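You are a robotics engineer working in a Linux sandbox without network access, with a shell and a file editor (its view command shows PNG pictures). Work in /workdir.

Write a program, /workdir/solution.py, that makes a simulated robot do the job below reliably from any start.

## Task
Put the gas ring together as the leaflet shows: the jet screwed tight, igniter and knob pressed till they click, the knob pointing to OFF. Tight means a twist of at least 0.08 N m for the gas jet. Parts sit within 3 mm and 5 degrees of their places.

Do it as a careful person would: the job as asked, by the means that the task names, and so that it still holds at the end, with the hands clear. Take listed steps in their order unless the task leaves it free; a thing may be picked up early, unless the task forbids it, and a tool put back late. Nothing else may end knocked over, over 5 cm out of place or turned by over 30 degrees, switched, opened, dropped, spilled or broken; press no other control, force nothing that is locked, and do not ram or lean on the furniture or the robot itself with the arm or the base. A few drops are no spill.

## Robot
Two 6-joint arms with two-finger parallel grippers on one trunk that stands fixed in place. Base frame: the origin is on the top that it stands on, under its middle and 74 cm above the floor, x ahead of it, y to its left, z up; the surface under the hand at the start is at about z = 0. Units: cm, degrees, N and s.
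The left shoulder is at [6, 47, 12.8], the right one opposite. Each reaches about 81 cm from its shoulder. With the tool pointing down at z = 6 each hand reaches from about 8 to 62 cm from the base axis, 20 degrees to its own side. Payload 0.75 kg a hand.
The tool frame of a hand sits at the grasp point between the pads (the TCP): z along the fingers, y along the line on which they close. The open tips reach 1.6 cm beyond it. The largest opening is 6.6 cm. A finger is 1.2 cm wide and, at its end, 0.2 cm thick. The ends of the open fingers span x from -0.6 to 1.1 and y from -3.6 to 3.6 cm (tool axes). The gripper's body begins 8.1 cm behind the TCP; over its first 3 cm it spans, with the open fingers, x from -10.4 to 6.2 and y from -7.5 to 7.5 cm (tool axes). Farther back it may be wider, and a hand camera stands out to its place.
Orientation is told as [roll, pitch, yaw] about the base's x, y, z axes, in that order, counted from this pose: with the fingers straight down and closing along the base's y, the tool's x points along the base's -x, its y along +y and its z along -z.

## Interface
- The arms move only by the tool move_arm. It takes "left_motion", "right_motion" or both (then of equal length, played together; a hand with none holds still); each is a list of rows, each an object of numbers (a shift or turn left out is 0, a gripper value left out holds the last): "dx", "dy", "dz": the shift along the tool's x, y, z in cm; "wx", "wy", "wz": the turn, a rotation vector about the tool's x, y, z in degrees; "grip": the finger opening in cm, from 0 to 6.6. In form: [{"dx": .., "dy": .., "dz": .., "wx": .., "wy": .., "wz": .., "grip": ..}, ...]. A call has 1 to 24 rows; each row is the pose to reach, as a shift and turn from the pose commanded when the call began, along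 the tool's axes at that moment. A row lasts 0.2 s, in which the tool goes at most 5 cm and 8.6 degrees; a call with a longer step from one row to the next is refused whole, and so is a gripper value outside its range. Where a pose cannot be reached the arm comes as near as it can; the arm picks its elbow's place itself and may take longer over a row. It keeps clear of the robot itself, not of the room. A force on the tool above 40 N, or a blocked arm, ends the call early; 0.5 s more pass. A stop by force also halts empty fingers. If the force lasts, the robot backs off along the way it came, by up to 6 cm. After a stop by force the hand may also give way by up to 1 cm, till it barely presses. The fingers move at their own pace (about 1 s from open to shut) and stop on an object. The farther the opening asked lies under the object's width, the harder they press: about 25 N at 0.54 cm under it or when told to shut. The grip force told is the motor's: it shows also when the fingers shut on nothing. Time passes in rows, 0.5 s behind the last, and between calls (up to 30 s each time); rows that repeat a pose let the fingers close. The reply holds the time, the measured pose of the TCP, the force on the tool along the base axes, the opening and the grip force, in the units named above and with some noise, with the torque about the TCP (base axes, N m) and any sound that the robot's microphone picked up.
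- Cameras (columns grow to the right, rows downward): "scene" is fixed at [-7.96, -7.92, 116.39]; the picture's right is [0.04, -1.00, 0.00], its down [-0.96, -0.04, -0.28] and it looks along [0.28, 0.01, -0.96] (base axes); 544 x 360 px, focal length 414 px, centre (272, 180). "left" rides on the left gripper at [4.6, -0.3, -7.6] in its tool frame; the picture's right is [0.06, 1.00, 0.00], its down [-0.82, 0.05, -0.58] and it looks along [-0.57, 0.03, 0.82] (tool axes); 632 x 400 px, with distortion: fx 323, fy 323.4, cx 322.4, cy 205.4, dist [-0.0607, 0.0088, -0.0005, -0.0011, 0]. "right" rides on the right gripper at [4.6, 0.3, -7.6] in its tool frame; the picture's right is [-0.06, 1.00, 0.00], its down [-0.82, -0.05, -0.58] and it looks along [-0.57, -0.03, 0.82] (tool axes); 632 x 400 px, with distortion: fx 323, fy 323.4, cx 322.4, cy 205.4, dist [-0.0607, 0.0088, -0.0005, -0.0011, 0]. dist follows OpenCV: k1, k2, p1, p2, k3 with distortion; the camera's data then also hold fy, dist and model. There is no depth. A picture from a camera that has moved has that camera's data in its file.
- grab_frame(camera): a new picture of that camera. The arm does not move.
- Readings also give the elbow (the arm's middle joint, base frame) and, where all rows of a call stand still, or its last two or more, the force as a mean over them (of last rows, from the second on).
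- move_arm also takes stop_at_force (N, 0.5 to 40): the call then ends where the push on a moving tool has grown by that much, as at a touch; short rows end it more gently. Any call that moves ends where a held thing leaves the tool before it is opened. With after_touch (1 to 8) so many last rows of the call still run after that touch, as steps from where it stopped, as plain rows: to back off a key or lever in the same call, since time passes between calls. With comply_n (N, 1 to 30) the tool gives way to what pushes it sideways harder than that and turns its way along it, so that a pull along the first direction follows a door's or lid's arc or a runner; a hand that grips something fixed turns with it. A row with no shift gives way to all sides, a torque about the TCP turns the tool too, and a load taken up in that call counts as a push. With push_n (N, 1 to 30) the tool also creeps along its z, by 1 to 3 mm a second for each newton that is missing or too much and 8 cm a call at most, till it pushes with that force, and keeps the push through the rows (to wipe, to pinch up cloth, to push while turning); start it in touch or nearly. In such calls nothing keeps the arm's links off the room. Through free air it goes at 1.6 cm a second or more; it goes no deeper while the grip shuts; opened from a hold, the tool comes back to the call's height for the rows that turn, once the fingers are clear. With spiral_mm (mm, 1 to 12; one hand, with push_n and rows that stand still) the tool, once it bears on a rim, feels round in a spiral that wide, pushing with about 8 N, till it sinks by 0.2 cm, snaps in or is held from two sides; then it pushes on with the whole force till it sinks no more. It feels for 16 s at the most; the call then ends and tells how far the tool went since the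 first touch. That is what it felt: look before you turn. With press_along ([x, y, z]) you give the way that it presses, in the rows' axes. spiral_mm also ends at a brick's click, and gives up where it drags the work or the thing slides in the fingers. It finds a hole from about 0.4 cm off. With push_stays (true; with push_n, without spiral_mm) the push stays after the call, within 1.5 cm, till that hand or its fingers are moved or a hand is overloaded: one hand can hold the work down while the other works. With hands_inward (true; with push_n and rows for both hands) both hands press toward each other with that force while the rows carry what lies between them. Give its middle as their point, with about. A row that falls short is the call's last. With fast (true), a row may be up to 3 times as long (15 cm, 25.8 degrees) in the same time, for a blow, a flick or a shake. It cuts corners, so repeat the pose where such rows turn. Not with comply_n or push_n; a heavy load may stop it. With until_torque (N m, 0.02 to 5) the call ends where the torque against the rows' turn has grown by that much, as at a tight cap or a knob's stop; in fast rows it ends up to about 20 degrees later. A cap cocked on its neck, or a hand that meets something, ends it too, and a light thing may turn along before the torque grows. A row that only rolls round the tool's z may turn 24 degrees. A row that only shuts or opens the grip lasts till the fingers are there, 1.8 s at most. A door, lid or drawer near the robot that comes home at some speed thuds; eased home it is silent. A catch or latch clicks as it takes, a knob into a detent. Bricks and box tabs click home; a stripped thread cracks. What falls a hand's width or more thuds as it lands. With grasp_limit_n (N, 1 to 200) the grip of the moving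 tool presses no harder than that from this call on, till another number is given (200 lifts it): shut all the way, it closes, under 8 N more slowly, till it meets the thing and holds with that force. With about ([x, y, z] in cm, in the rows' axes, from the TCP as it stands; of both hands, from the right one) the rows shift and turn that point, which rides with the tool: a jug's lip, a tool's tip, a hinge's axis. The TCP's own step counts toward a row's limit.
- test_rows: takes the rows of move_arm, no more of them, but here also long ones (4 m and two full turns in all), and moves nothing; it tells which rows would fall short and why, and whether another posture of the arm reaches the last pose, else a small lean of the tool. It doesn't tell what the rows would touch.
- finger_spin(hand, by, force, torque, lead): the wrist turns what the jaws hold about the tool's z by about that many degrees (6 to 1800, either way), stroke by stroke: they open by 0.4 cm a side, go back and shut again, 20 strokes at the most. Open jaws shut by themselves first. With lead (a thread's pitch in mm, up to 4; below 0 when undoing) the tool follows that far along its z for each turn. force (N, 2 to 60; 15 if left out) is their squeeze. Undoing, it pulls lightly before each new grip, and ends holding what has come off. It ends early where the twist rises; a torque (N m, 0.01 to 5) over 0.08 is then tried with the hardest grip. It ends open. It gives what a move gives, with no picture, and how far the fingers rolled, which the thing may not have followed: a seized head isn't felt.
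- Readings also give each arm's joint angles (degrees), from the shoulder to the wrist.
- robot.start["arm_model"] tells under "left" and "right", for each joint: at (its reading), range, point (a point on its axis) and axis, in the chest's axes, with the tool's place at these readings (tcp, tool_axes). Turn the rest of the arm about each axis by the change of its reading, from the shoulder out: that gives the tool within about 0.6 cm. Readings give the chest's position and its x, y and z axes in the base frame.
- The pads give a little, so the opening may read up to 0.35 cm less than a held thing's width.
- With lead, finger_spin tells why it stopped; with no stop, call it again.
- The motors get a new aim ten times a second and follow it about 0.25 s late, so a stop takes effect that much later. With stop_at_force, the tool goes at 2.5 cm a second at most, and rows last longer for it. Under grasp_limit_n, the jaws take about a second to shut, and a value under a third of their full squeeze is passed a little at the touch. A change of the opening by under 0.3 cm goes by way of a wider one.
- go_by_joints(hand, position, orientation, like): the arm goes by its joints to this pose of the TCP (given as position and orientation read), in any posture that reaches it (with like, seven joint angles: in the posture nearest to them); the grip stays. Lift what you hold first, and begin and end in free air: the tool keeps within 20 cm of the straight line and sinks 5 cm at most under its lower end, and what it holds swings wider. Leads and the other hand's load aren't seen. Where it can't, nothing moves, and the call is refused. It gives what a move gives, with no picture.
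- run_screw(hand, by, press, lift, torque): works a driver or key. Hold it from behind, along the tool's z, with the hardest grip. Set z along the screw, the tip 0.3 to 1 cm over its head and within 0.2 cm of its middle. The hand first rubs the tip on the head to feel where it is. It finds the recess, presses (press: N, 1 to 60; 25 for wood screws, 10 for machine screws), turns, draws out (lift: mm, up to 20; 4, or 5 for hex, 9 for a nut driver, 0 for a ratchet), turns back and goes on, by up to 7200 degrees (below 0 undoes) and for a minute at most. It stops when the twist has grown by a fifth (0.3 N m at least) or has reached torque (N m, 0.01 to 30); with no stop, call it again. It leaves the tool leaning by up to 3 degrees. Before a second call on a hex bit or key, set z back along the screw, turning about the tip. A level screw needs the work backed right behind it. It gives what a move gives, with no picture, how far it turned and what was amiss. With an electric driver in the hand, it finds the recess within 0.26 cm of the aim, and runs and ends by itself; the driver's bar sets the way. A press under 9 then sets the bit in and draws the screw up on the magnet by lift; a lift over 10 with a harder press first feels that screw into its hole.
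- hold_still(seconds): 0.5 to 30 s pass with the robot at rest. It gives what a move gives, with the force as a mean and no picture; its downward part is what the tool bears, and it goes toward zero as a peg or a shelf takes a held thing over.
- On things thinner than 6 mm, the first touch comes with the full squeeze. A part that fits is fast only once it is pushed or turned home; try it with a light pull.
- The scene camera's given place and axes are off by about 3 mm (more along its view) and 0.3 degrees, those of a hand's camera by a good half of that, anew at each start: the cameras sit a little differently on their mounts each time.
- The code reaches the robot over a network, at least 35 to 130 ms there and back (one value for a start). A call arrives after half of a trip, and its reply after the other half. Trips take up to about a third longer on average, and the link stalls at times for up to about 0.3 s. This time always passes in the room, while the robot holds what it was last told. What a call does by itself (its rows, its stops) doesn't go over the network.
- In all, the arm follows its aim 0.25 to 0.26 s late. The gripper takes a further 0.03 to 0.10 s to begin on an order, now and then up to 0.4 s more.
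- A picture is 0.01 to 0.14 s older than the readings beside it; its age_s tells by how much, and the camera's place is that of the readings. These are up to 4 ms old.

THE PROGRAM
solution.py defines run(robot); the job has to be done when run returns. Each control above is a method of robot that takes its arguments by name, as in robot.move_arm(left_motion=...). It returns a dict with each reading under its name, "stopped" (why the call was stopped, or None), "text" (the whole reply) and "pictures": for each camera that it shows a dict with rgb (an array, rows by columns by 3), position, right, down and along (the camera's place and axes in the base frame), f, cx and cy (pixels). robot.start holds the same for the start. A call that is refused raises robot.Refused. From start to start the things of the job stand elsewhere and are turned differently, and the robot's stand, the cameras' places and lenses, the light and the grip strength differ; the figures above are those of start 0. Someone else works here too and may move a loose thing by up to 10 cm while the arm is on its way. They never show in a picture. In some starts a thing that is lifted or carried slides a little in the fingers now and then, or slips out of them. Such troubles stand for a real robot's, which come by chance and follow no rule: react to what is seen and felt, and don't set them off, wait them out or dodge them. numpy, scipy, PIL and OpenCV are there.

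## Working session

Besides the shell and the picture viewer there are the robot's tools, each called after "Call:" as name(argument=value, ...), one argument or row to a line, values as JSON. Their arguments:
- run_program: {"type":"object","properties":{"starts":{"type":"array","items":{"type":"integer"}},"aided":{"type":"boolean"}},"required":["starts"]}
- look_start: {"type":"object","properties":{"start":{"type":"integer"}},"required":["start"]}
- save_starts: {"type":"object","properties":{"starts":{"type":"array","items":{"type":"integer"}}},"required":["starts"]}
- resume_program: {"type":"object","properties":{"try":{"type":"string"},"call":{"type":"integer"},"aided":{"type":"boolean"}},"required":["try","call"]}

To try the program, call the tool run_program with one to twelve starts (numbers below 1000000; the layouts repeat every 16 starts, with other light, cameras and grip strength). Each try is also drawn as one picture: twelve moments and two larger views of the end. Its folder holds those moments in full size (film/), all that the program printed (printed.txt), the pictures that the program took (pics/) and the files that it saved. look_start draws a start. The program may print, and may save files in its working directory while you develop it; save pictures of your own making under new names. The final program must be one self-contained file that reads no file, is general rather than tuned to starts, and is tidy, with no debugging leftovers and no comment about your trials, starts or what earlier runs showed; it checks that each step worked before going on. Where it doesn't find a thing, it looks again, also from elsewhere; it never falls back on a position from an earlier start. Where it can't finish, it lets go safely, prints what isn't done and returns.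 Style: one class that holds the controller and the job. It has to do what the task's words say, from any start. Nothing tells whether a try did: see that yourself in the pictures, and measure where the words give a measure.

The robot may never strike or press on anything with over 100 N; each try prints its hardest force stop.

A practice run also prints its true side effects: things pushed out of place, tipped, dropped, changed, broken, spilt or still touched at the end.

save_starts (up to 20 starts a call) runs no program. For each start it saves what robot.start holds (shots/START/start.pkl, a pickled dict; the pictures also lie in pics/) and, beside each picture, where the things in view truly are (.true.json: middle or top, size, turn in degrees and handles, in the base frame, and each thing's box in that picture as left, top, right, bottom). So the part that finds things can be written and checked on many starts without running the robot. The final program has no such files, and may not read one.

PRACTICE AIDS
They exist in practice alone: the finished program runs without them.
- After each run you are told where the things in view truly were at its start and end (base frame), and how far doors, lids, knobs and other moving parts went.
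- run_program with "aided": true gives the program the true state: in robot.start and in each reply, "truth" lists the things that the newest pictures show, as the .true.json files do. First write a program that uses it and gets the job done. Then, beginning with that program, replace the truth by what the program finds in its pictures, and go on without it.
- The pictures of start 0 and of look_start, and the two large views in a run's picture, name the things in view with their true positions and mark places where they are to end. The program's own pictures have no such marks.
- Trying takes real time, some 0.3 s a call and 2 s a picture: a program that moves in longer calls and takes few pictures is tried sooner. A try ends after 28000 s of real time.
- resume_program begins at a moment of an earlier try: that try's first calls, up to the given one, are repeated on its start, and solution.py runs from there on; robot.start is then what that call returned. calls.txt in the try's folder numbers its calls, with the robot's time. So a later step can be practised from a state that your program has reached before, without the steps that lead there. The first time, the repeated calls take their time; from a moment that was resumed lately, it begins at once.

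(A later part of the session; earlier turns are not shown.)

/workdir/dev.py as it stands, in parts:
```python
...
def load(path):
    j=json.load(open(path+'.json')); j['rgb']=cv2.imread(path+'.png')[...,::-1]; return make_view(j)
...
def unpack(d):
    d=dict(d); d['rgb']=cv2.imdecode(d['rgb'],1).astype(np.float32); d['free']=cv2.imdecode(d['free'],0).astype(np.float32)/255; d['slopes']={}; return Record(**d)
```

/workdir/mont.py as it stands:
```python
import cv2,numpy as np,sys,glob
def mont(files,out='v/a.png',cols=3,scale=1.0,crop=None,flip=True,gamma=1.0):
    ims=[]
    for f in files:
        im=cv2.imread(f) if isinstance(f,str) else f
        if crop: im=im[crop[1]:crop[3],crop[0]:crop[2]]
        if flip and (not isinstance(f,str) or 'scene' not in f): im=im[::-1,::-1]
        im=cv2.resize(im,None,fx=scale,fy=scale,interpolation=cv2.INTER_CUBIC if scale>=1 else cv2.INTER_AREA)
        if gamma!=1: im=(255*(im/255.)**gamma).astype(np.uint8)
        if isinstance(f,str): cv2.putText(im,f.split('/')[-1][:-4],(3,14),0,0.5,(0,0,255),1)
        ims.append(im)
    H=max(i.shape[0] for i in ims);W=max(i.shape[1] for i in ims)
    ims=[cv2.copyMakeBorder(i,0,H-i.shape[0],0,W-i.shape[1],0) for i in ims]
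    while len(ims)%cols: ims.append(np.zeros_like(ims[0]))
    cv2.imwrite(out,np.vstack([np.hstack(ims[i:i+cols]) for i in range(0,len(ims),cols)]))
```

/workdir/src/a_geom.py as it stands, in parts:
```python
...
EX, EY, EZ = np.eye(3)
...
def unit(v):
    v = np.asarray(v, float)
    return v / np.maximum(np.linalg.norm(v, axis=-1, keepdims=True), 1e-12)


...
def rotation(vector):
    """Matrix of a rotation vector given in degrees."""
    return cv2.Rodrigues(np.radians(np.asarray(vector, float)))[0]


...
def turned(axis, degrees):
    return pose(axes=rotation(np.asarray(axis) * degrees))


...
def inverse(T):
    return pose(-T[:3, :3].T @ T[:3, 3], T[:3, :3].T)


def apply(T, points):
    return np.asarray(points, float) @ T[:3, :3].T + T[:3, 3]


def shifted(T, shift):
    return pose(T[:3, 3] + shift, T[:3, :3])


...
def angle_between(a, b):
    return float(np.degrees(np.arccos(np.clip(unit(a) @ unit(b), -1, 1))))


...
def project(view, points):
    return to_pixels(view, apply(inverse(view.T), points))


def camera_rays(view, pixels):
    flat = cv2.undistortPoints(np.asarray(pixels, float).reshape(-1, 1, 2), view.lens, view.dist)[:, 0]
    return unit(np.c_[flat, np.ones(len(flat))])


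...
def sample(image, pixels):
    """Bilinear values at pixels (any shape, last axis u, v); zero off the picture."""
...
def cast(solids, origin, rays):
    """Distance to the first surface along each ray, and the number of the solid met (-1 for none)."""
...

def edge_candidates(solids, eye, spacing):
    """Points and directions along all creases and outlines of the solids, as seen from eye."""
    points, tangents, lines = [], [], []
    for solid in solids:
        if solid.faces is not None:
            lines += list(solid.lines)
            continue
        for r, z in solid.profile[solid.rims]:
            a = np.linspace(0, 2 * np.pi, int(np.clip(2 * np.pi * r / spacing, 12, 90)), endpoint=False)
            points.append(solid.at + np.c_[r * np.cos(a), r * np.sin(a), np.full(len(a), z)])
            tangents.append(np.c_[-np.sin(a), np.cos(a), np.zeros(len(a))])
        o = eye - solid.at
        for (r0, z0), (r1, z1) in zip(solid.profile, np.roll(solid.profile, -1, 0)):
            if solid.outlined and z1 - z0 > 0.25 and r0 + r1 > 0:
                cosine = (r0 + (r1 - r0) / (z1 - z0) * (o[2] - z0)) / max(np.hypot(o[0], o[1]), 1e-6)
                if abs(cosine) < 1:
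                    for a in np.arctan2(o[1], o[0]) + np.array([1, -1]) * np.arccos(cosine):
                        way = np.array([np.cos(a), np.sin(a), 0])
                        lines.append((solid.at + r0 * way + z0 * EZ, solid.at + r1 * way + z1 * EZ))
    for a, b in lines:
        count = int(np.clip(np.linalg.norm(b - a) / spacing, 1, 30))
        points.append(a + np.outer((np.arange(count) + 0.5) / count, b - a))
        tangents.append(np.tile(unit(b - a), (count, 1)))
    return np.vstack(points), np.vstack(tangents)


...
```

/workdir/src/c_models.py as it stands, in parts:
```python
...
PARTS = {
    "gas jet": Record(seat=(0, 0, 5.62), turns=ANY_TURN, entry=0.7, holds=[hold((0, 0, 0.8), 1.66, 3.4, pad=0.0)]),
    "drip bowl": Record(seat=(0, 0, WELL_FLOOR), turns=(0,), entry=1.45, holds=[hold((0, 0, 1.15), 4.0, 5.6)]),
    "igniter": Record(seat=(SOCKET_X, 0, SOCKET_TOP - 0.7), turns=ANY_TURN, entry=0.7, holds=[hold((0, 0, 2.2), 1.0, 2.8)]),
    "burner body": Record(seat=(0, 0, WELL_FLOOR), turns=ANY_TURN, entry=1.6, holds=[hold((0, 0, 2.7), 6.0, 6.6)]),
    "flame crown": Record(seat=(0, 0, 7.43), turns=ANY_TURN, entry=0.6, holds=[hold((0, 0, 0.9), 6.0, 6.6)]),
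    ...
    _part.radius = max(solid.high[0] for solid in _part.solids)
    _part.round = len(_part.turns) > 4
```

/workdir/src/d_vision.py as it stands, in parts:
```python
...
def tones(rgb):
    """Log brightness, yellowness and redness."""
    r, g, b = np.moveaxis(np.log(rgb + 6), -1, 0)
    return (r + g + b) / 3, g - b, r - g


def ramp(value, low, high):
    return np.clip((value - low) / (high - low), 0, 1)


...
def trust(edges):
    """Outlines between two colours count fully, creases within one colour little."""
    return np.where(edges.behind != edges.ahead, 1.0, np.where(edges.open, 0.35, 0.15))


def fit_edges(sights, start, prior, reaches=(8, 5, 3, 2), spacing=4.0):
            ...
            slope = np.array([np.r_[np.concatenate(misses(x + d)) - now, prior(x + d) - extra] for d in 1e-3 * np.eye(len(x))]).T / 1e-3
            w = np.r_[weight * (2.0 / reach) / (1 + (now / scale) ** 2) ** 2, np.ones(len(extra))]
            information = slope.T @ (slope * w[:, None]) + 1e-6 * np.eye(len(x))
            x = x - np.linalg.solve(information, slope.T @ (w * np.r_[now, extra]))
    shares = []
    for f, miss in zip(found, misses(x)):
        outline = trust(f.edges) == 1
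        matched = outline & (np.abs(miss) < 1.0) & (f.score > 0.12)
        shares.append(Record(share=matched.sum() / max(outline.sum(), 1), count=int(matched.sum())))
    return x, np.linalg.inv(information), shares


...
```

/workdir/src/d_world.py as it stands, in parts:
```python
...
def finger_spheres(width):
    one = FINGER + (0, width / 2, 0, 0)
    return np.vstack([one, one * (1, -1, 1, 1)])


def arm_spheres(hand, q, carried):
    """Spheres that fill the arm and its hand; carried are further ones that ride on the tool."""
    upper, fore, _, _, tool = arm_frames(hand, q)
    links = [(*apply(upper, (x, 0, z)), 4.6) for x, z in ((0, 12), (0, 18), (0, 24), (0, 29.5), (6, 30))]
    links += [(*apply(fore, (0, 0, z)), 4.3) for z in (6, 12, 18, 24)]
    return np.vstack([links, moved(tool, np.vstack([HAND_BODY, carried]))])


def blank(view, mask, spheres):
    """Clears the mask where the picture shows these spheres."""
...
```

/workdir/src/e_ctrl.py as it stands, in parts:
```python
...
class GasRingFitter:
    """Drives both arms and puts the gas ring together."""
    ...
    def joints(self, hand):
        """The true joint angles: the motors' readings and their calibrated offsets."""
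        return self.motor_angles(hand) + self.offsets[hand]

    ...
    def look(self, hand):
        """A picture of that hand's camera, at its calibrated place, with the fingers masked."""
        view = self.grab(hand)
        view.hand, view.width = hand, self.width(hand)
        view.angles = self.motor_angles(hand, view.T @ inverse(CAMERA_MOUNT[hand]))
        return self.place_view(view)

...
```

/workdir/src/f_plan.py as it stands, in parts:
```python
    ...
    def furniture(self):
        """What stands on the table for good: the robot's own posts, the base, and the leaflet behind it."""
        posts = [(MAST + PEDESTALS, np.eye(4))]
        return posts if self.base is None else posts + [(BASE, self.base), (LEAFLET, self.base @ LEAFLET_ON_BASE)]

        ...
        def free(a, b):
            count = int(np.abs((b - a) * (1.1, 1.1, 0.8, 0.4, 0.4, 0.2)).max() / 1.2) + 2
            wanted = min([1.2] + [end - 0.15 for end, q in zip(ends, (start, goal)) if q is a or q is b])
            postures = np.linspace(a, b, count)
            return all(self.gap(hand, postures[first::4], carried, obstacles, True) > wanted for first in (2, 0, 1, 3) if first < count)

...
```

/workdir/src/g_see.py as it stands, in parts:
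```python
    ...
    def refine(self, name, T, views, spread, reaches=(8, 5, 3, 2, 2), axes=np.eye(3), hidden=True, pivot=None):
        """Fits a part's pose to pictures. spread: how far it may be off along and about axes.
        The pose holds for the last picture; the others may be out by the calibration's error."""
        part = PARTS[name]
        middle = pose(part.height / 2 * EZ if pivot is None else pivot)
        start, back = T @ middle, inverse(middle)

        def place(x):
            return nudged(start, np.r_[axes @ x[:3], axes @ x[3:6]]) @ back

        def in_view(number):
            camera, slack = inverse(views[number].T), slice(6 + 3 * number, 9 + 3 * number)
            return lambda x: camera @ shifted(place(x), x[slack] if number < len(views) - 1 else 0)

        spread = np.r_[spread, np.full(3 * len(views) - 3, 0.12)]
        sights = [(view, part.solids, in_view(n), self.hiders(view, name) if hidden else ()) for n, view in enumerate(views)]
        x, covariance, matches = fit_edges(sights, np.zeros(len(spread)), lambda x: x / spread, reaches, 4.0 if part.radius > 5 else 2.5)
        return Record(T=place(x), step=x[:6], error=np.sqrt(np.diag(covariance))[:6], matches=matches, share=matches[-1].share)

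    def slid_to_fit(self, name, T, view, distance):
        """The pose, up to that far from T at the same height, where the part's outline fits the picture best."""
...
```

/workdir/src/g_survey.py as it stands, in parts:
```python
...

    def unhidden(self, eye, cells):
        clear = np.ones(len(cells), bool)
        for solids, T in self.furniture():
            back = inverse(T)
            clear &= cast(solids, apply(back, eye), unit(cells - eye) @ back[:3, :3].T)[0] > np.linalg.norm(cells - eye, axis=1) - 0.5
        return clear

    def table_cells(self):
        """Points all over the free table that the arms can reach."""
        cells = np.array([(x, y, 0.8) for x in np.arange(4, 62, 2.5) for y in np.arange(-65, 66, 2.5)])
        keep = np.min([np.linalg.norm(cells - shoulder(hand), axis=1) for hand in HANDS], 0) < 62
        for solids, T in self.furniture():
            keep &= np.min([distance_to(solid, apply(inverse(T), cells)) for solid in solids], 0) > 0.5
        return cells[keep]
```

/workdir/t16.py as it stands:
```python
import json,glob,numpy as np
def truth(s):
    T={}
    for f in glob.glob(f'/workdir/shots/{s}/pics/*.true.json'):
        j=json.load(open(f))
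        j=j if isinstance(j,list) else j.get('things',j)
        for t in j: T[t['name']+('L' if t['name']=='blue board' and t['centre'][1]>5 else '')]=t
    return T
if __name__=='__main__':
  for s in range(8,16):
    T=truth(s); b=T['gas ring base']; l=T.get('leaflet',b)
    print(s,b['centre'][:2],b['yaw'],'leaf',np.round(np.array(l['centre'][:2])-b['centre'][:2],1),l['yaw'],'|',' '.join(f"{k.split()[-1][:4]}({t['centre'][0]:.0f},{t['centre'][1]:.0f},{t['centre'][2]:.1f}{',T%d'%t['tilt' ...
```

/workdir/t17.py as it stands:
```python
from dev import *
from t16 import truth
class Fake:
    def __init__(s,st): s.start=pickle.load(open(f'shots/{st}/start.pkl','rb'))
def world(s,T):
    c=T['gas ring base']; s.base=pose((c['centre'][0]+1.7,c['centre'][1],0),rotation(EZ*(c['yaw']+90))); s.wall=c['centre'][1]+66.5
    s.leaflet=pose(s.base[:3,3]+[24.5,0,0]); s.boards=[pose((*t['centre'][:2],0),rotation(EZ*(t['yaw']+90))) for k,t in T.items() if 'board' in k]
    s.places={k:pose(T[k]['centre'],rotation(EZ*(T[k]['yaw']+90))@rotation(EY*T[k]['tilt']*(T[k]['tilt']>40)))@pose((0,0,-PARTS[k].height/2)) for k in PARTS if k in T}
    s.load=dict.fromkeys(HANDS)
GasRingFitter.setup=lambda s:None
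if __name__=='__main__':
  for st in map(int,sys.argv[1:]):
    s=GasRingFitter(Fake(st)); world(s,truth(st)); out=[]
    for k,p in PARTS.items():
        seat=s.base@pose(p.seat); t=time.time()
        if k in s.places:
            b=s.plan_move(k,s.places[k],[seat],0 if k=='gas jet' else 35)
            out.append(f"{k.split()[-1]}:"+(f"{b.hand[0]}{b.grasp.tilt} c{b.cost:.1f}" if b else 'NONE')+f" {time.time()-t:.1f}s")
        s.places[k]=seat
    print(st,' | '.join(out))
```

```bash
cd /workdir; for d in $(ls -d runs/024*); do echo $d $(cat $d/log.txt); done; python - <<'EOF'
from dev import *
ims=[]
for f in sorted(glob.glob('runs/02[34]*/data.pkl')):
    V=[v for v in pickle.load(open(f,'rb'))['views'] if v['tag']=='survey']
    for h in HANDS: ims.append(unpack([v for v in V if v['hand']==h][0]).rgb[...,::-1].astype(np.uint8))
mont(ims,'v/a.png',4,.62)
EOF
```

```text
runs/024_start19 scene [ 0.15 -0.45 0. 0. 0. -0.01] 10.665124416351318 calib [ 0.07 0.03 0. 0. 0. -0.33] 0.89 65.78872466087341 118.25687026977539
runs/024_start23 scene [ 0.22 0.64 0. 0. 0. -0.04] 9.73063850402832 calib [ 0.19 0.11 0. 0. 0. -0.26] 0.89 70.25935959815979 127.21309995651245
runs/024_start24 scene [-0.35 -0.15 0. 0. 0. -0.11] 10.249071836471558 calib [-0.22 0.06 0. 0. 0. -0.85] 0.9 64.05687427520752 122.12602090835571
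runs/024_start27 scene [-0.51 0.54 0. 0. 0. 0.14] 10.041628360748291 calib [0.52 0.16 0. 0. 0. 0.57] 0.86 64.73858690261841 112.74186301231384
runs/024_start30 scene [ 0.44 -0.33 0. 0. 0. -0.11] 9.218463659286499 calib [0.09 0.41 0. 0. 0. 0.49] 0.69 63.00763773918152 123.96107578277588
runs/024_start31 scene [ 0.04 -0.57 0. 0. 0. 0.13] 9.391797304153442 calib [-0.02 0.15 0. 0. 0. 0.04] 0.91 64.84694576263428 118.19551038742065
runs/024_start33 scene [ 0.35 -0.26 0. 0. 0. 0.02] 9.491020202636719 calib [-0.14 -0.01 0. 0. 0. 0.18] 0.9 65.22372508049011 114.12954020500183
runs/024_start36 scene [ 0.16 -0.54 0. 0. 0. -0.25] 8.591164827346802 calib [0.18 0.43 0. 0. 0. 0.69] 0.9 67.95815944671631 120.23923563957214
```

View /workdir/v/a.png

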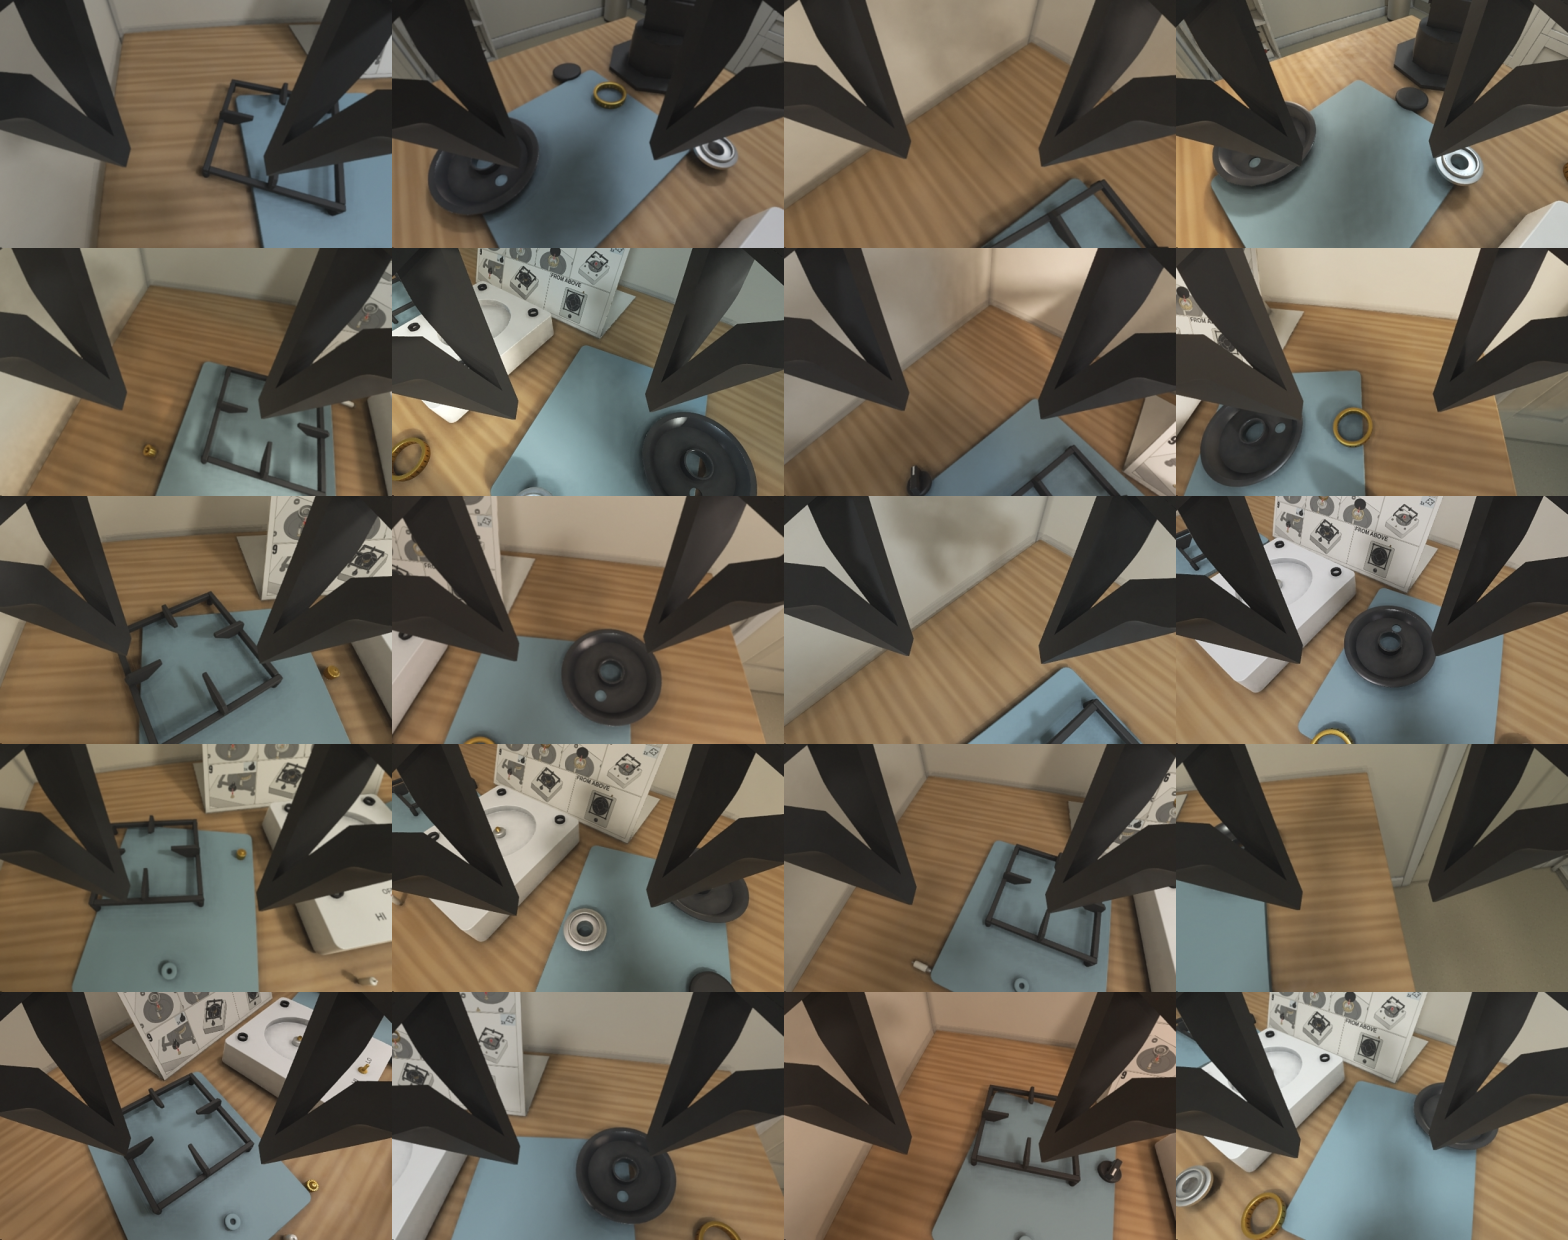

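```bash
cd /workdir; cat > src/d_xfind.py <<'EOF'


# ---------------------------------------------------------------- spotting things on the table

GRID = 0.25
PLAN = np.stack(np.meshgrid(np.arange(0, 68, GRID), np.arange(-72, 82, GRID), indexing="ij"), -1)


def from_above(view, mask, z):
    """The picture laid onto the level z of PLAN, and where that holds."""
    points = np.dstack([PLAN, np.full(PLAN.shape[:2], z)])
    pixels, ray = project(view, points), points - view.T[:3, 3]
    distance = np.linalg.norm(ray, axis=2)
    rgb = cv2.GaussianBlur(view.rgb, (0, 0), float(np.clip(0.08 * view.lens[0, 0] / abs(ray[0, 0, 2]), 0.5, 3)))
    return sample(rgb, pixels), (sample(mask, pixels) > 0.99) & (distance < 56) & (ray[..., 2] < -0.45 * distance)


def likeness(rgb, colour):
    """A measure that is greater on things of that colour than on the table or on a board."""
    light, yellow, red = tones(rgb)
    if colour == "black":
        return -2.5 * light
    return 5 * (yellow - 0.7 * red) if colour == "brass" else 3 * np.log(rgb.min(-1) + 6)


def contrast_peaks(measure, valid, pairs, count=3):
    """Places on PLAN where the measure is greater at the first than at the second point of the pairs, as (score, x, y)."""
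    rows, columns = (np.flatnonzero(valid.any(axis)) for axis in (1, 0))
    if not len(rows):
        return []
    box = slice(rows[0], rows[-1] + 1), slice(columns[0], columns[-1] + 1)
    steps = np.round(np.asarray(pairs) / GRID).astype(int)
    margin, (height, width) = np.abs(steps).max(), valid[box].shape
    padded = np.pad(np.where(valid, measure, np.nan)[box].astype(np.float32), margin, constant_values=np.nan)
    total, seen = np.zeros((2, height, width), np.float32)
    for pair in steps + margin:
        inner, outer = (padded[i:i + height, j:j + width] for i, j in pair)
        step = np.tanh(inner - outer)
        total += np.nan_to_num(step)
        seen += ~np.isnan(step)
    score = cv2.GaussianBlur(total / np.maximum(seen, 0.75 * len(pairs)), (0, 0), 0.8)
    i, j = np.nonzero((score > 0.3) & (score == cv2.dilate(score, np.ones((9, 9), np.uint8))))
    return sorted(zip(score[i, j], *PLAN[box][i, j].T), reverse=True)[:count]


def ring_pairs(inner, outer, count=12):
    return [(inner * way, outer * way) for way in (rotation(a * EZ)[:2, 0] for a in np.arange(count) * 360 / count)]


def frame_pairs(turn):
    return [(apply(turned(EZ, turn + quarter), [(FOOT, y, 0), (FOOT + out, y, 0)])[:, :2])
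            for quarter in (0, 90, 180, 270) for y, out in ((-6, -1.3), (-3, 1.3), (3, -1.3), (6, 1.3))]


# How each part shows from above: its colour, the height of what shows, and for each turn pairs of points on and beside it.
SIGNS = {"gas jet": ("brass", 0.8, {0: ring_pairs(0.4, 1.7)}),
         "drip bowl": ("black", 1.2, {0: ring_pairs(6.3, 8.8, 16)}),
         "igniter": ("white", 1.2, {0: ring_pairs(0.1, 1.3)}),
         "burner body": ("steel", 2.6, {0: ring_pairs(2.3, 4.4)}),
         "flame crown": ("brass", 0.9, {0: ring_pairs(2.7, 4.1) + ring_pairs(2.7, 1.2, 6)}),
         "burner cover": ("black", 1.0, {0: ring_pairs(2.1, 4.1)}),
         "pan support": ("black", 2.2, {turn: frame_pairs(turn) for turn in range(0, 90, 5)}),
         "control knob": ("black", 0.8, {0: ring_pairs(1.1, 3.0)})}


def spot_part(name, view, mask, level):
    """Places where the part may lie on that level, as (score, point, turn), the likeliest first."""
    colour, height, patterns = SIGNS[name]
    rgb, valid = from_above(view, mask, level + height)
    measure, spots = likeness(rgb, colour), []
    for score, x, y, turn in sorted(((*peak, turn) for turn, pairs in patterns.items()
                                     for peak in contrast_peaks(measure, valid, pairs)), reverse=True):
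        if all(np.hypot(x - point[0], y - point[1]) > 1.5 for _, point, _ in spots):
            spots.append((float(score), np.array([x, y, level + height]), turn))
    return spots[:3]
EOF
python - <<'EOF'
s=open('src/g_survey.py').read()
s=s.replace('''    def unhidden(self, eye, cells):
        clear = np.ones(len(cells), bool)
        for solids, T in self.furniture():
            back = inverse(T)
            clear &= cast(solids, apply(back, eye), unit(cells - eye) @ back[:3, :3].T)[0] > np.linalg.norm(cells - eye, axis=1) - 0.5
        return clear
''','''    def unhidden(self, eye, cells):
        return first_hit(self.furniture(), eye, unit(cells - eye)) > np.linalg.norm(cells - eye, axis=1) - 0.5

    def table_mask(self, view):
        """Where the picture shows the table and what lies on it, not the robot, the furniture or the wall."""
        height, width = view.free.shape
        rays = camera_rays(view, np.mgrid[0:height:4, 0:width:4][::-1].reshape(2, -1).T + 1.5) @ view.T[:3, :3].T
        clear = np.isinf(first_hit(self.furniture(), view.T[:3, 3], rays)).reshape(-(-height // 4), -1).astype(np.float32)
        mask = view.free * cv2.resize(cv2.erode(clear, np.ones((3, 3), np.uint8)), (width, height), interpolation=cv2.INTER_NEAREST)
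        for hand in HANDS:
            spheres = arm_spheres(hand, view.postures[hand], finger_spheres(WIDE)[::3])
            blank(view, mask, spheres[:9] if hand == view.hand else spheres)
        return mask
''')
open('src/g_survey.py','w').write(s)
s=open('src/a_geom.py').read()
s=s.replace('''def edge_candidates(''','''def first_hit(things, eye, rays):
    """Distance along each ray to the first of these things (solids, pose)."""
    return np.min([cast(solids, apply(inverse(T), eye), rays @ T[:3, :3])[0] for solids, T in things], 0)


def edge_candidates(''')
open('src/a_geom.py','w').write(s)
s=open('src/e_ctrl.py').read()
s=s.replace('''        view.hand, view.width = hand, self.width(hand)
''','''        view.hand, view.width, view.postures = hand, self.width(hand), {each: self.joints(each) for each in HANDS}
''')
open('src/e_ctrl.py','w').write(s)
EOF
cat > ds.py <<'EOF'
from dev import *
from t17 import Fake
def datasets(pattern='runs/02[34]*/data.pkl',tags=('survey',)):
    for f in sorted(glob.glob(pattern)):
        d=pickle.load(open(f,'rb')); s=GasRingFitter(Fake(0)); s.base=d['base']; s.mount=d['mount']; s.offsets=d['offsets']
        V=[unpack(v) for v in d['views'] if v['tag'] in tags]
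        for v in V:
            if not hasattr(v,'postures'): v.postures=v.qs
        yield f.split('/')[1],s,V,d['truth']
def visible(s,v,t,k,mask):
    c=np.array(t['centre']); r=PARTS[k].radius+.2
    P=np.array([c+r*np.array([np.cos(a),np.sin(a),0]) for a in np.arange(12)*np.pi/6]); d=c-v.T[:3,3]
    return (sample(mask,project(v,P))>.99).mean()*(np.linalg.norm(d)<46)*(d[2]<-.55*np.linalg.norm(d))
EOF
sed -i 's/^GasRingFitter.setup.*//' t17.py
cat > t26.py <<'EOF'
from ds import *
import collections
R=collections.defaultdict(list); t0=time.time(); n=0
for run,s,V,T in datasets():
    for i,v in enumerate(V[:10]):
        m=s.table_mask(v); n+=1
        for k in PARTS:
            sp=spot_part(k,v,m,.5)
            if k in T:
                vis=visible(s,v,T[k],k,m); tol=2.2 if PARTS[k].radius<5 else 2.8
                hit=[(j,round(x[0],2)) for j,x in enumerate(sp) if np.linalg.norm(x[1][:2]-T[k]['centre'][:2])<tol]
                if vis>.74: R[k].append(hit[0] if hit else (9,run[4:],i))
                R[k+' false']+=[x[0] for x in sp if np.linalg.norm(x[1][:2]-T[k]['centre'][:2])>tol+1.5]
print((time.time()-t0)/n)
for k in PARTS:
    h=[r for r in R[k] if r[0]<9]; print(k,len(R[k]),'rank',collections.Counter(r[0] for r in R[k]),'score',np.percentile([r[1] for r in h],[0,10,50]),'false',len(R[k+' false']),np.percentile(R[k+' false'] or [0],[50,90,100]),[r[1:] for r in R[k] if r[0]==9])
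EOF
python t26.py
```

```text
0.2731014370918274
gas jet 12 rank Counter({0: 12}) score [0.85 0.92 0.94] false 104 [0.61 0.78 0.82] []
drip bowl 12 rank Counter({0: 12}) score [0.7  0.81 0.9 ] false 150 [0.38 0.48 0.72] []
igniter 11 rank Counter({0: 7, 9: 3, 2: 1}) score [0.61 0.78 0.92] false 244 [0.62 0.85 0.98] [('start23', 3), ('start23', 7), ('start24', 5)]
burner body 11 rank Counter({0: 9, 9: 1, 1: 1}) score [0.65 0.66 0.75] false 235 [0.52 0.7  0.92] [('start23', 2)]
flame crown 16 rank Counter({0: 16}) score [0.74 0.83 0.88] false 2 [0.34 0.34 0.34] []
burner cover 12 rank Counter({0: 12}) score [0.79 0.88 0.92] false 219 [0.57 0.7  0.88] []
pan support 12 rank Counter({0: 12}) score [0.66 0.69 0.82] false 76 [0.34 0.47 0.6 ] []
control knob 12 rank Counter({0: 12}) score [0.83 0.87 0.93] false 232 [0.64 0.83 0.95] []
```

```bash
cd /workdir; cat > t27.py <<'EOF'
from ds import *
ims=[]
for run,s,V,T in datasets():
    for i,v in enumerate(V[:10]):
        m=None
        for k in ('igniter','burner body'):
            if k in T and (k=='igniter' or run.endswith(('23','24'))):
                m=s.table_mask(v) if m is None else m
                if visible(s,v,T[k],k,m)>.74:
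                    u=project(v,[T[k]['centre']])[0]; w=45
                    im=cv2.getRectSubPix(v.rgb.astype(np.uint8)[...,::-1].copy(),(2*w,2*w),tuple(map(float,u))); im=cv2.resize(im[::-1,::-1],None,fx=2.6,fy=2.6,interpolation=cv2.INTER_CUBIC)
                    cv2.putText(im,f'{run[-2:]} {i} T{T[k]["tilt"]} z{T[k]["centre"][2]}',(3,14),0,.5,(0,0,255)); ims.append(im)
mont(ims,'v/a.png',7,flip=False)
EOF
python t27.py
```

```text
(no output)
```

View /workdir/v/a.png

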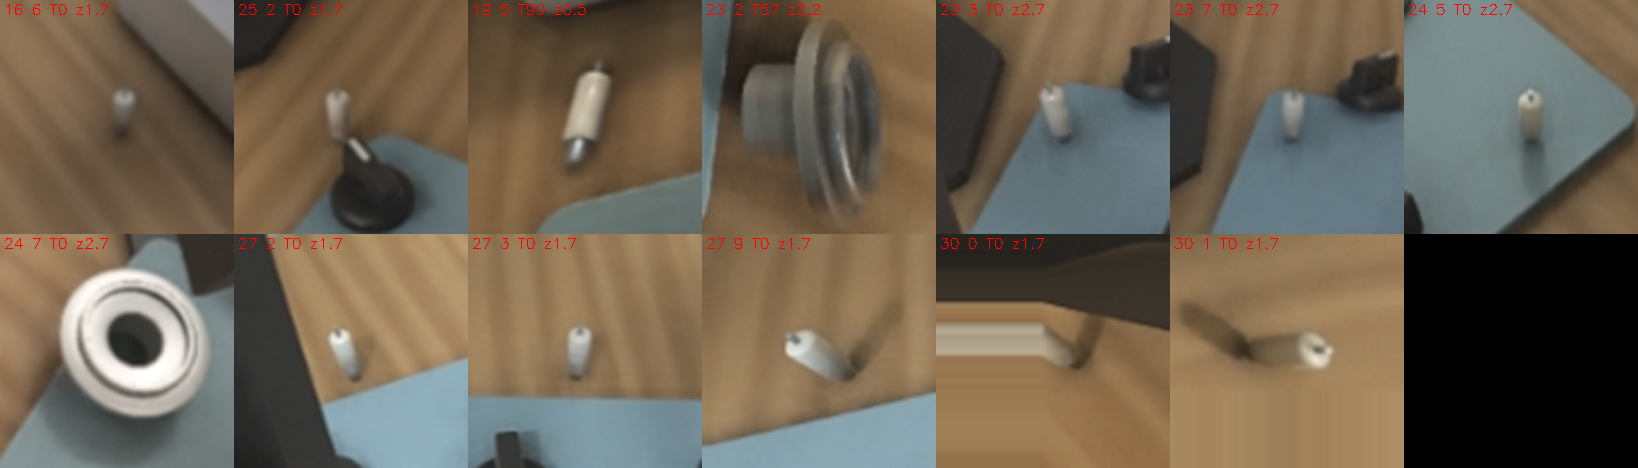

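```bash
cd /workdir; python - <<'EOF'
s=open('src/d_xfind.py').read()
i=s.index("def likeness("); j=s.index("def contrast_peaks(")
s=s[:i]+'''def likeness(view, rgb, colour):
    """A measure that is greater on things of that colour than on the table or on a board. The fingers tell what is grey."""
    light, yellow, red = tones(rgb)
    if colour == "black":
        return -2.5 * light
    if colour == "brass":
        return 5 * (yellow - 0.7 * red)
    _, grey_yellow, grey_red = tones(4 * view.rgb[view.free < 0.5].mean(0))
    return -4 * np.hypot(yellow - grey_yellow, red - grey_red) + (2.5 if colour == "white" else 1.2) * light


'''+s[j:]
s=s.replace("likeness(rgb, colour), []","likeness(view, rgb, colour), []")
s+='''

def resting(name, tilt, turn, point, level):
    """The pose of a part that rests on that level, its axis tilted toward the heading turn, its middle over point."""
    part = PARTS[name]
    T = turned(EZ, turn) @ turned(EY, tilt)
    middle = apply(T, part.height / 2 * EZ)
    return shifted(T, (point[0] - middle[0], point[1] - middle[1], level - apply(T, part.points)[:, 2].min()))
'''
open('src/d_xfind.py','w').write(s)
s=open('src/c_models.py').read()
s=s.replace('''    _part.round = len(_part.turns) > 4
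''','''    _part.round = len(_part.turns) > 4
    _part.points = edge_candidates(_part.solids, np.array([0, 0, 1e3]), 1.5)[0]
''')
s+='''
# The tilts at which each part can rest, each with the turns that make it look different.
AROUND = range(0, 360, 30)
RESTS = {"gas jet": {0: (0,), 90: range(0, 360, 45)}, "drip bowl": {0: range(0, 360, 15)}, "igniter": {0: (0,), 90: AROUND},
         "burner body": {0: (0,), 57: AROUND, 180: (0,)}, "flame crown": {0: (0,)}, "burner cover": {0: (0,)},
         "pan support": {0: (0,)}, "control knob": {0: range(0, 360, 20)}}
'''
open('src/c_models.py','w').write(s)
s=open('src/g_survey.py').read()
s+='''
    def recognise(self, name, view, point, turn, level, distance=2.0):
        """Tries the ways in which the part can rest near point. Returns the fit that the picture bears out best."""
        guesses = []
        for tilt, turns in RESTS[name].items():
            found = [self.slid_to_fit(name, resting(name, tilt, turn + each, point, level), view, distance) for each in turns]
            guesses += sorted(found, key=lambda guess: -guess[0])[:2]
        guesses = sorted(guesses, key=lambda guess: -guess[0])
        fits = [self.refine(name, T, [view], (0.5, 0.5, 0.4, 6, 6, 12), (5, 4, 3, 2, 2)) for score, T in guesses[:4] if score > 0.6 * guesses[0][0]]
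        return max(fits, key=lambda fit: fit.quality, default=None)
'''
open('src/g_survey.py','w').write(s)
s=open('src/g_see.py').read()
s=s.replace("matches=matches, share=matches[-1].share)","matches=matches, share=matches[-1].share,\n                      quality=float(np.mean([match.quality for match in matches])))")
open('src/g_see.py','w').write(s)
s=open('src/d_vision.py').read()
s=s.replace('''        shares.append(Record(share=matched.sum() / max(outline.sum(), 1), count=int(matched.sum())))''','''        weight = trust(f.edges)
        quality = weight @ (np.exp(-miss ** 2) * ramp(f.score, 0.05, 0.35)) / (weight.sum() + 4)
        shares.append(Record(share=matched.sum() / max(outline.sum(), 1), count=int(matched.sum()), quality=quality))''')
open('src/d_vision.py','w').write(s)
EOF
cat > t26.py <<'EOF'
from ds import *
import collections
R=collections.defaultdict(list); t0=time.time(); n=0; ims=[]
for run,s,V,T in datasets():
    for i,v in enumerate(V[:10]):
        m=s.table_mask(v); n+=1
        for k in PARTS:
            sp=spot_part(k,v,m,.5); got=False
            for sc,p,turn in sp:
                if sc<.5: continue
                f=s.recognise(k,v,p,turn,.5)
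                if f is None: continue
                c=apply(f.T,PARTS[k].height/2*EZ); tilt=angle_between(f.T[:3,2],EZ)
                near=min(T,key=lambda o: np.linalg.norm(c[:2]-T[o]['centre'][:2])+(99 if o not in PARTS else 0)); d=np.linalg.norm(c[:2]-T[near]['centre'][:2])
                if k in T and np.linalg.norm(c[:2]-T[k]['centre'][:2])<2:
                    got=True; R[k].append((run[-2:],i,round(visible(s,v,T[k],k,m),1),round(sc,2),round(f.quality,2),round(tilt),T[k]['tilt'],round(float(c[2]-T[k]['centre'][2]),1)))
                else: R[k+' false'].append((round(float(f.quality),2),round(sc,2),run[-2:],i,near.split()[-1] if d<PARTS[near].radius*1.3+2 else tuple(c[:2].round().tolist())))
            if not got and k in T and visible(s,v,T[k],k,m)>.74: R[k+' miss'].append((run[-2:],i))
print((time.time()-t0)/n); pickle.dump(R,open('R.pkl','wb'))
for k in PARTS:
    print(k,'miss',R[k+' miss']); print('  true',' '.join(f'[{r[3]} {r[4]} T{r[5]}/{r[6]}]' for r in sorted(R[k],key=lambda r:r[4]) if r[2]>.7)); print('  false',len(R[k+' false']),sorted(R[k+' false'],key=lambda r:-r[0])[:7])
EOF
python t26.py
```

```text
1.0695331621170043
gas jet miss []
  true [0.92 0.47 T1/0] [0.85 0.52 T0/0] [0.95 0.55 T89/89] [0.94 0.65 T1/0] [0.94 0.66 T1/0] [0.95 0.68 T0/0] [0.93 0.71 T1/0] [0.96 0.75 T1/0] [0.94 0.78 T2/0] [0.94 0.78 T1/0] [0.96 0.79 T1/0] [0.96 0.79 T1/0]
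  false 59 [(0.47, 0.57, '24', 0, 'crown'), (0.45, 0.54, '16', 6, 'crown'), (0.44, 0.56, '24', 7, 'crown'), (0.43, 0.68, '19', 8, 'crown'), (0.43, 0.73, '23', 0, 'crown'), (0.43, 0.66, '23', 0, 'crown'), (0.43, 0.8, '23', 2, 'crown')]
drip bowl miss []
  true [0.7 0.48 T2/0] [0.87 0.51 T6/0] [0.92 0.52 T0/0] [0.85 0.52 T1/0] [0.85 0.55 T3/0] [0.8 0.6 T1/0] [0.9 0.61 T5/0] [0.73 0.63 T2/0] [0.69 0.63 T1/0] [0.96 0.71 T0/0] [0.93 0.72 T2/0] [0.96 0.76 T0/0] [0.95 0.77 T0/0] [0.9 0.79 T1/0]
  false 13 [(0.5, 0.65, '30', 3, 'bowl'), (0.34, 0.72, '16', 2, 'support'), (0.26, 0.55, '31', 5, 'support'), (0.24, 0.54, '36', 3, 'support'), (0.21, 0.69, '25', 3, 'support'), (0.19, 0.54, '16', 1, 'support'), (0.19, 0.51, '23', 1, 'support')]
igniter miss []
  true [0.95 0.45 T90/90] [0.76 0.53 T2/0] [0.92 0.55 T93/0] [0.96 0.59 T2/0] [0.92 0.6 T89/0] [0.65 0.61 T88/0] [0.79 0.62 T1/0] [0.86 0.62 T1/0] [0.92 0.66 T2/0] [0.78 0.72 T2/0] [0.84 0.73 T1/0] [0.94 0.76 T1/0]
  false 174 [(0.63, 0.69, '16', 4, 'knob'), (0.55, 0.6, '19', 7, 'crown'), (0.55, 0.69, '23', 1, 'knob'), (0.55, 0.85, '31', 3, 'knob'), (0.54, 0.72, '36', 3, 'support'), (0.53, 0.52, '23', 3, 'knob'), (0.53, 0.77, '27', 7, 'knob')]
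burner body miss [('19', 8), ('23', 2)]
  true [0.77 0.6 T1/0] [0.7 0.61 T2/0] [0.73 0.61 T2/0] [0.73 0.63 T1/0] [0.62 0.69 T1/0] [0.8 0.69 T6/0] [0.77 0.7 T2/0] [0.74 0.71 T2/0] [0.72 0.73 T2/0]
  false 2 [(0.27, 0.53, '25', 4, (59.0, -71.0)), (0.24, 0.53, '23', 1, (69.0, 57.0))]
flame crown miss []
  true [0.74 0.32 T2/19] [0.84 0.47 T4/0] [0.88 0.49 T3/0] [0.89 0.55 T1/0] [0.87 0.57 T6/0] [0.91 0.61 T2/0] [0.91 0.61 T2/0] [0.9 0.66 T1/0] [0.93 0.71 T1/0] [0.93 0.73 T1/0] [0.86 0.77 T18/19] [0.87 0.78 T0/0] [0.92 0.79 T9/11] [0.87 0.81 T1/0] [0.82 0.84 T1/0] [0.88 0.84 T10/11]
  false 0 []
burner cover miss []
  true [0.93 0.24 T1/0] [0.93 0.26 T1/0] [0.88 0.33 T0/0] [0.79 0.55 T4/5] [0.93 0.63 T12/19] [0.93 0.67 T5/5] [0.92 0.77 T5/5] [0.9 0.8 T2/5] [0.95 0.81 T5/5] [0.91 0.81 T2/0] [0.88 0.87 T6/5] [0.9 0.89 T0/0]
  false 157 [(0.66, 0.88, '30', 5, 'crown'), (0.62, 0.75, '19', 7, 'crown'), (0.6, 0.63, '19', 5, 'crown'), (0.6, 0.57, '31', 7, 'crown'), (0.57, 0.66, '31', 2, 'crown'), (0.54, 0.52, '33', 7, 'body'), (0.53, 0.66, '19', 0, 'crown')]
pan support miss []
  true [0.7 0.81 T4/3] [0.86 0.82 T4/3] [0.69 0.83 T4/3] [0.66 0.83 T4/3] [0.71 0.84 T4/3] [0.84 0.86 T0/0] [0.8 0.86 T0/0] [0.86 0.87 T0/0] [0.89 0.88 T0/0] [0.81 0.88 T0/0] [0.84 0.89 T0/0] [0.84 0.89 T0/0]
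  false 2 [(0.23, 0.5, '25', 7, 'support'), (0.15, 0.6, '36', 3, 'support')]
control knob miss []
  true [0.87 0.44 T1/23] [0.94 0.55 T1/23] [0.96 0.7 T1/0] [0.95 0.74 T4/0] [0.96 0.74 T2/0] [0.96 0.75 T2/0] [0.89 0.76 T1/0] [0.83 0.77 T1/0] [0.98 0.8 T1/0] [0.92 0.82 T1/0] [0.88 0.82 T0/0] [0.92 0.85 T0/0]
  false 187 [(0.43, 0.69, '27', 7, (35.0, 36.0)), (0.42, 0.61, '30', 5, 'crown'), (0.42, 0.92, '33', 7, 'body'), (0.41, 0.56, '30', 9, 'bowl'), (0.41, 0.51, '31', 7, 'body'), (0.4, 0.61, '27', 6, 'body'), (0.39, 0.55, '16', 6, 'body')]
```

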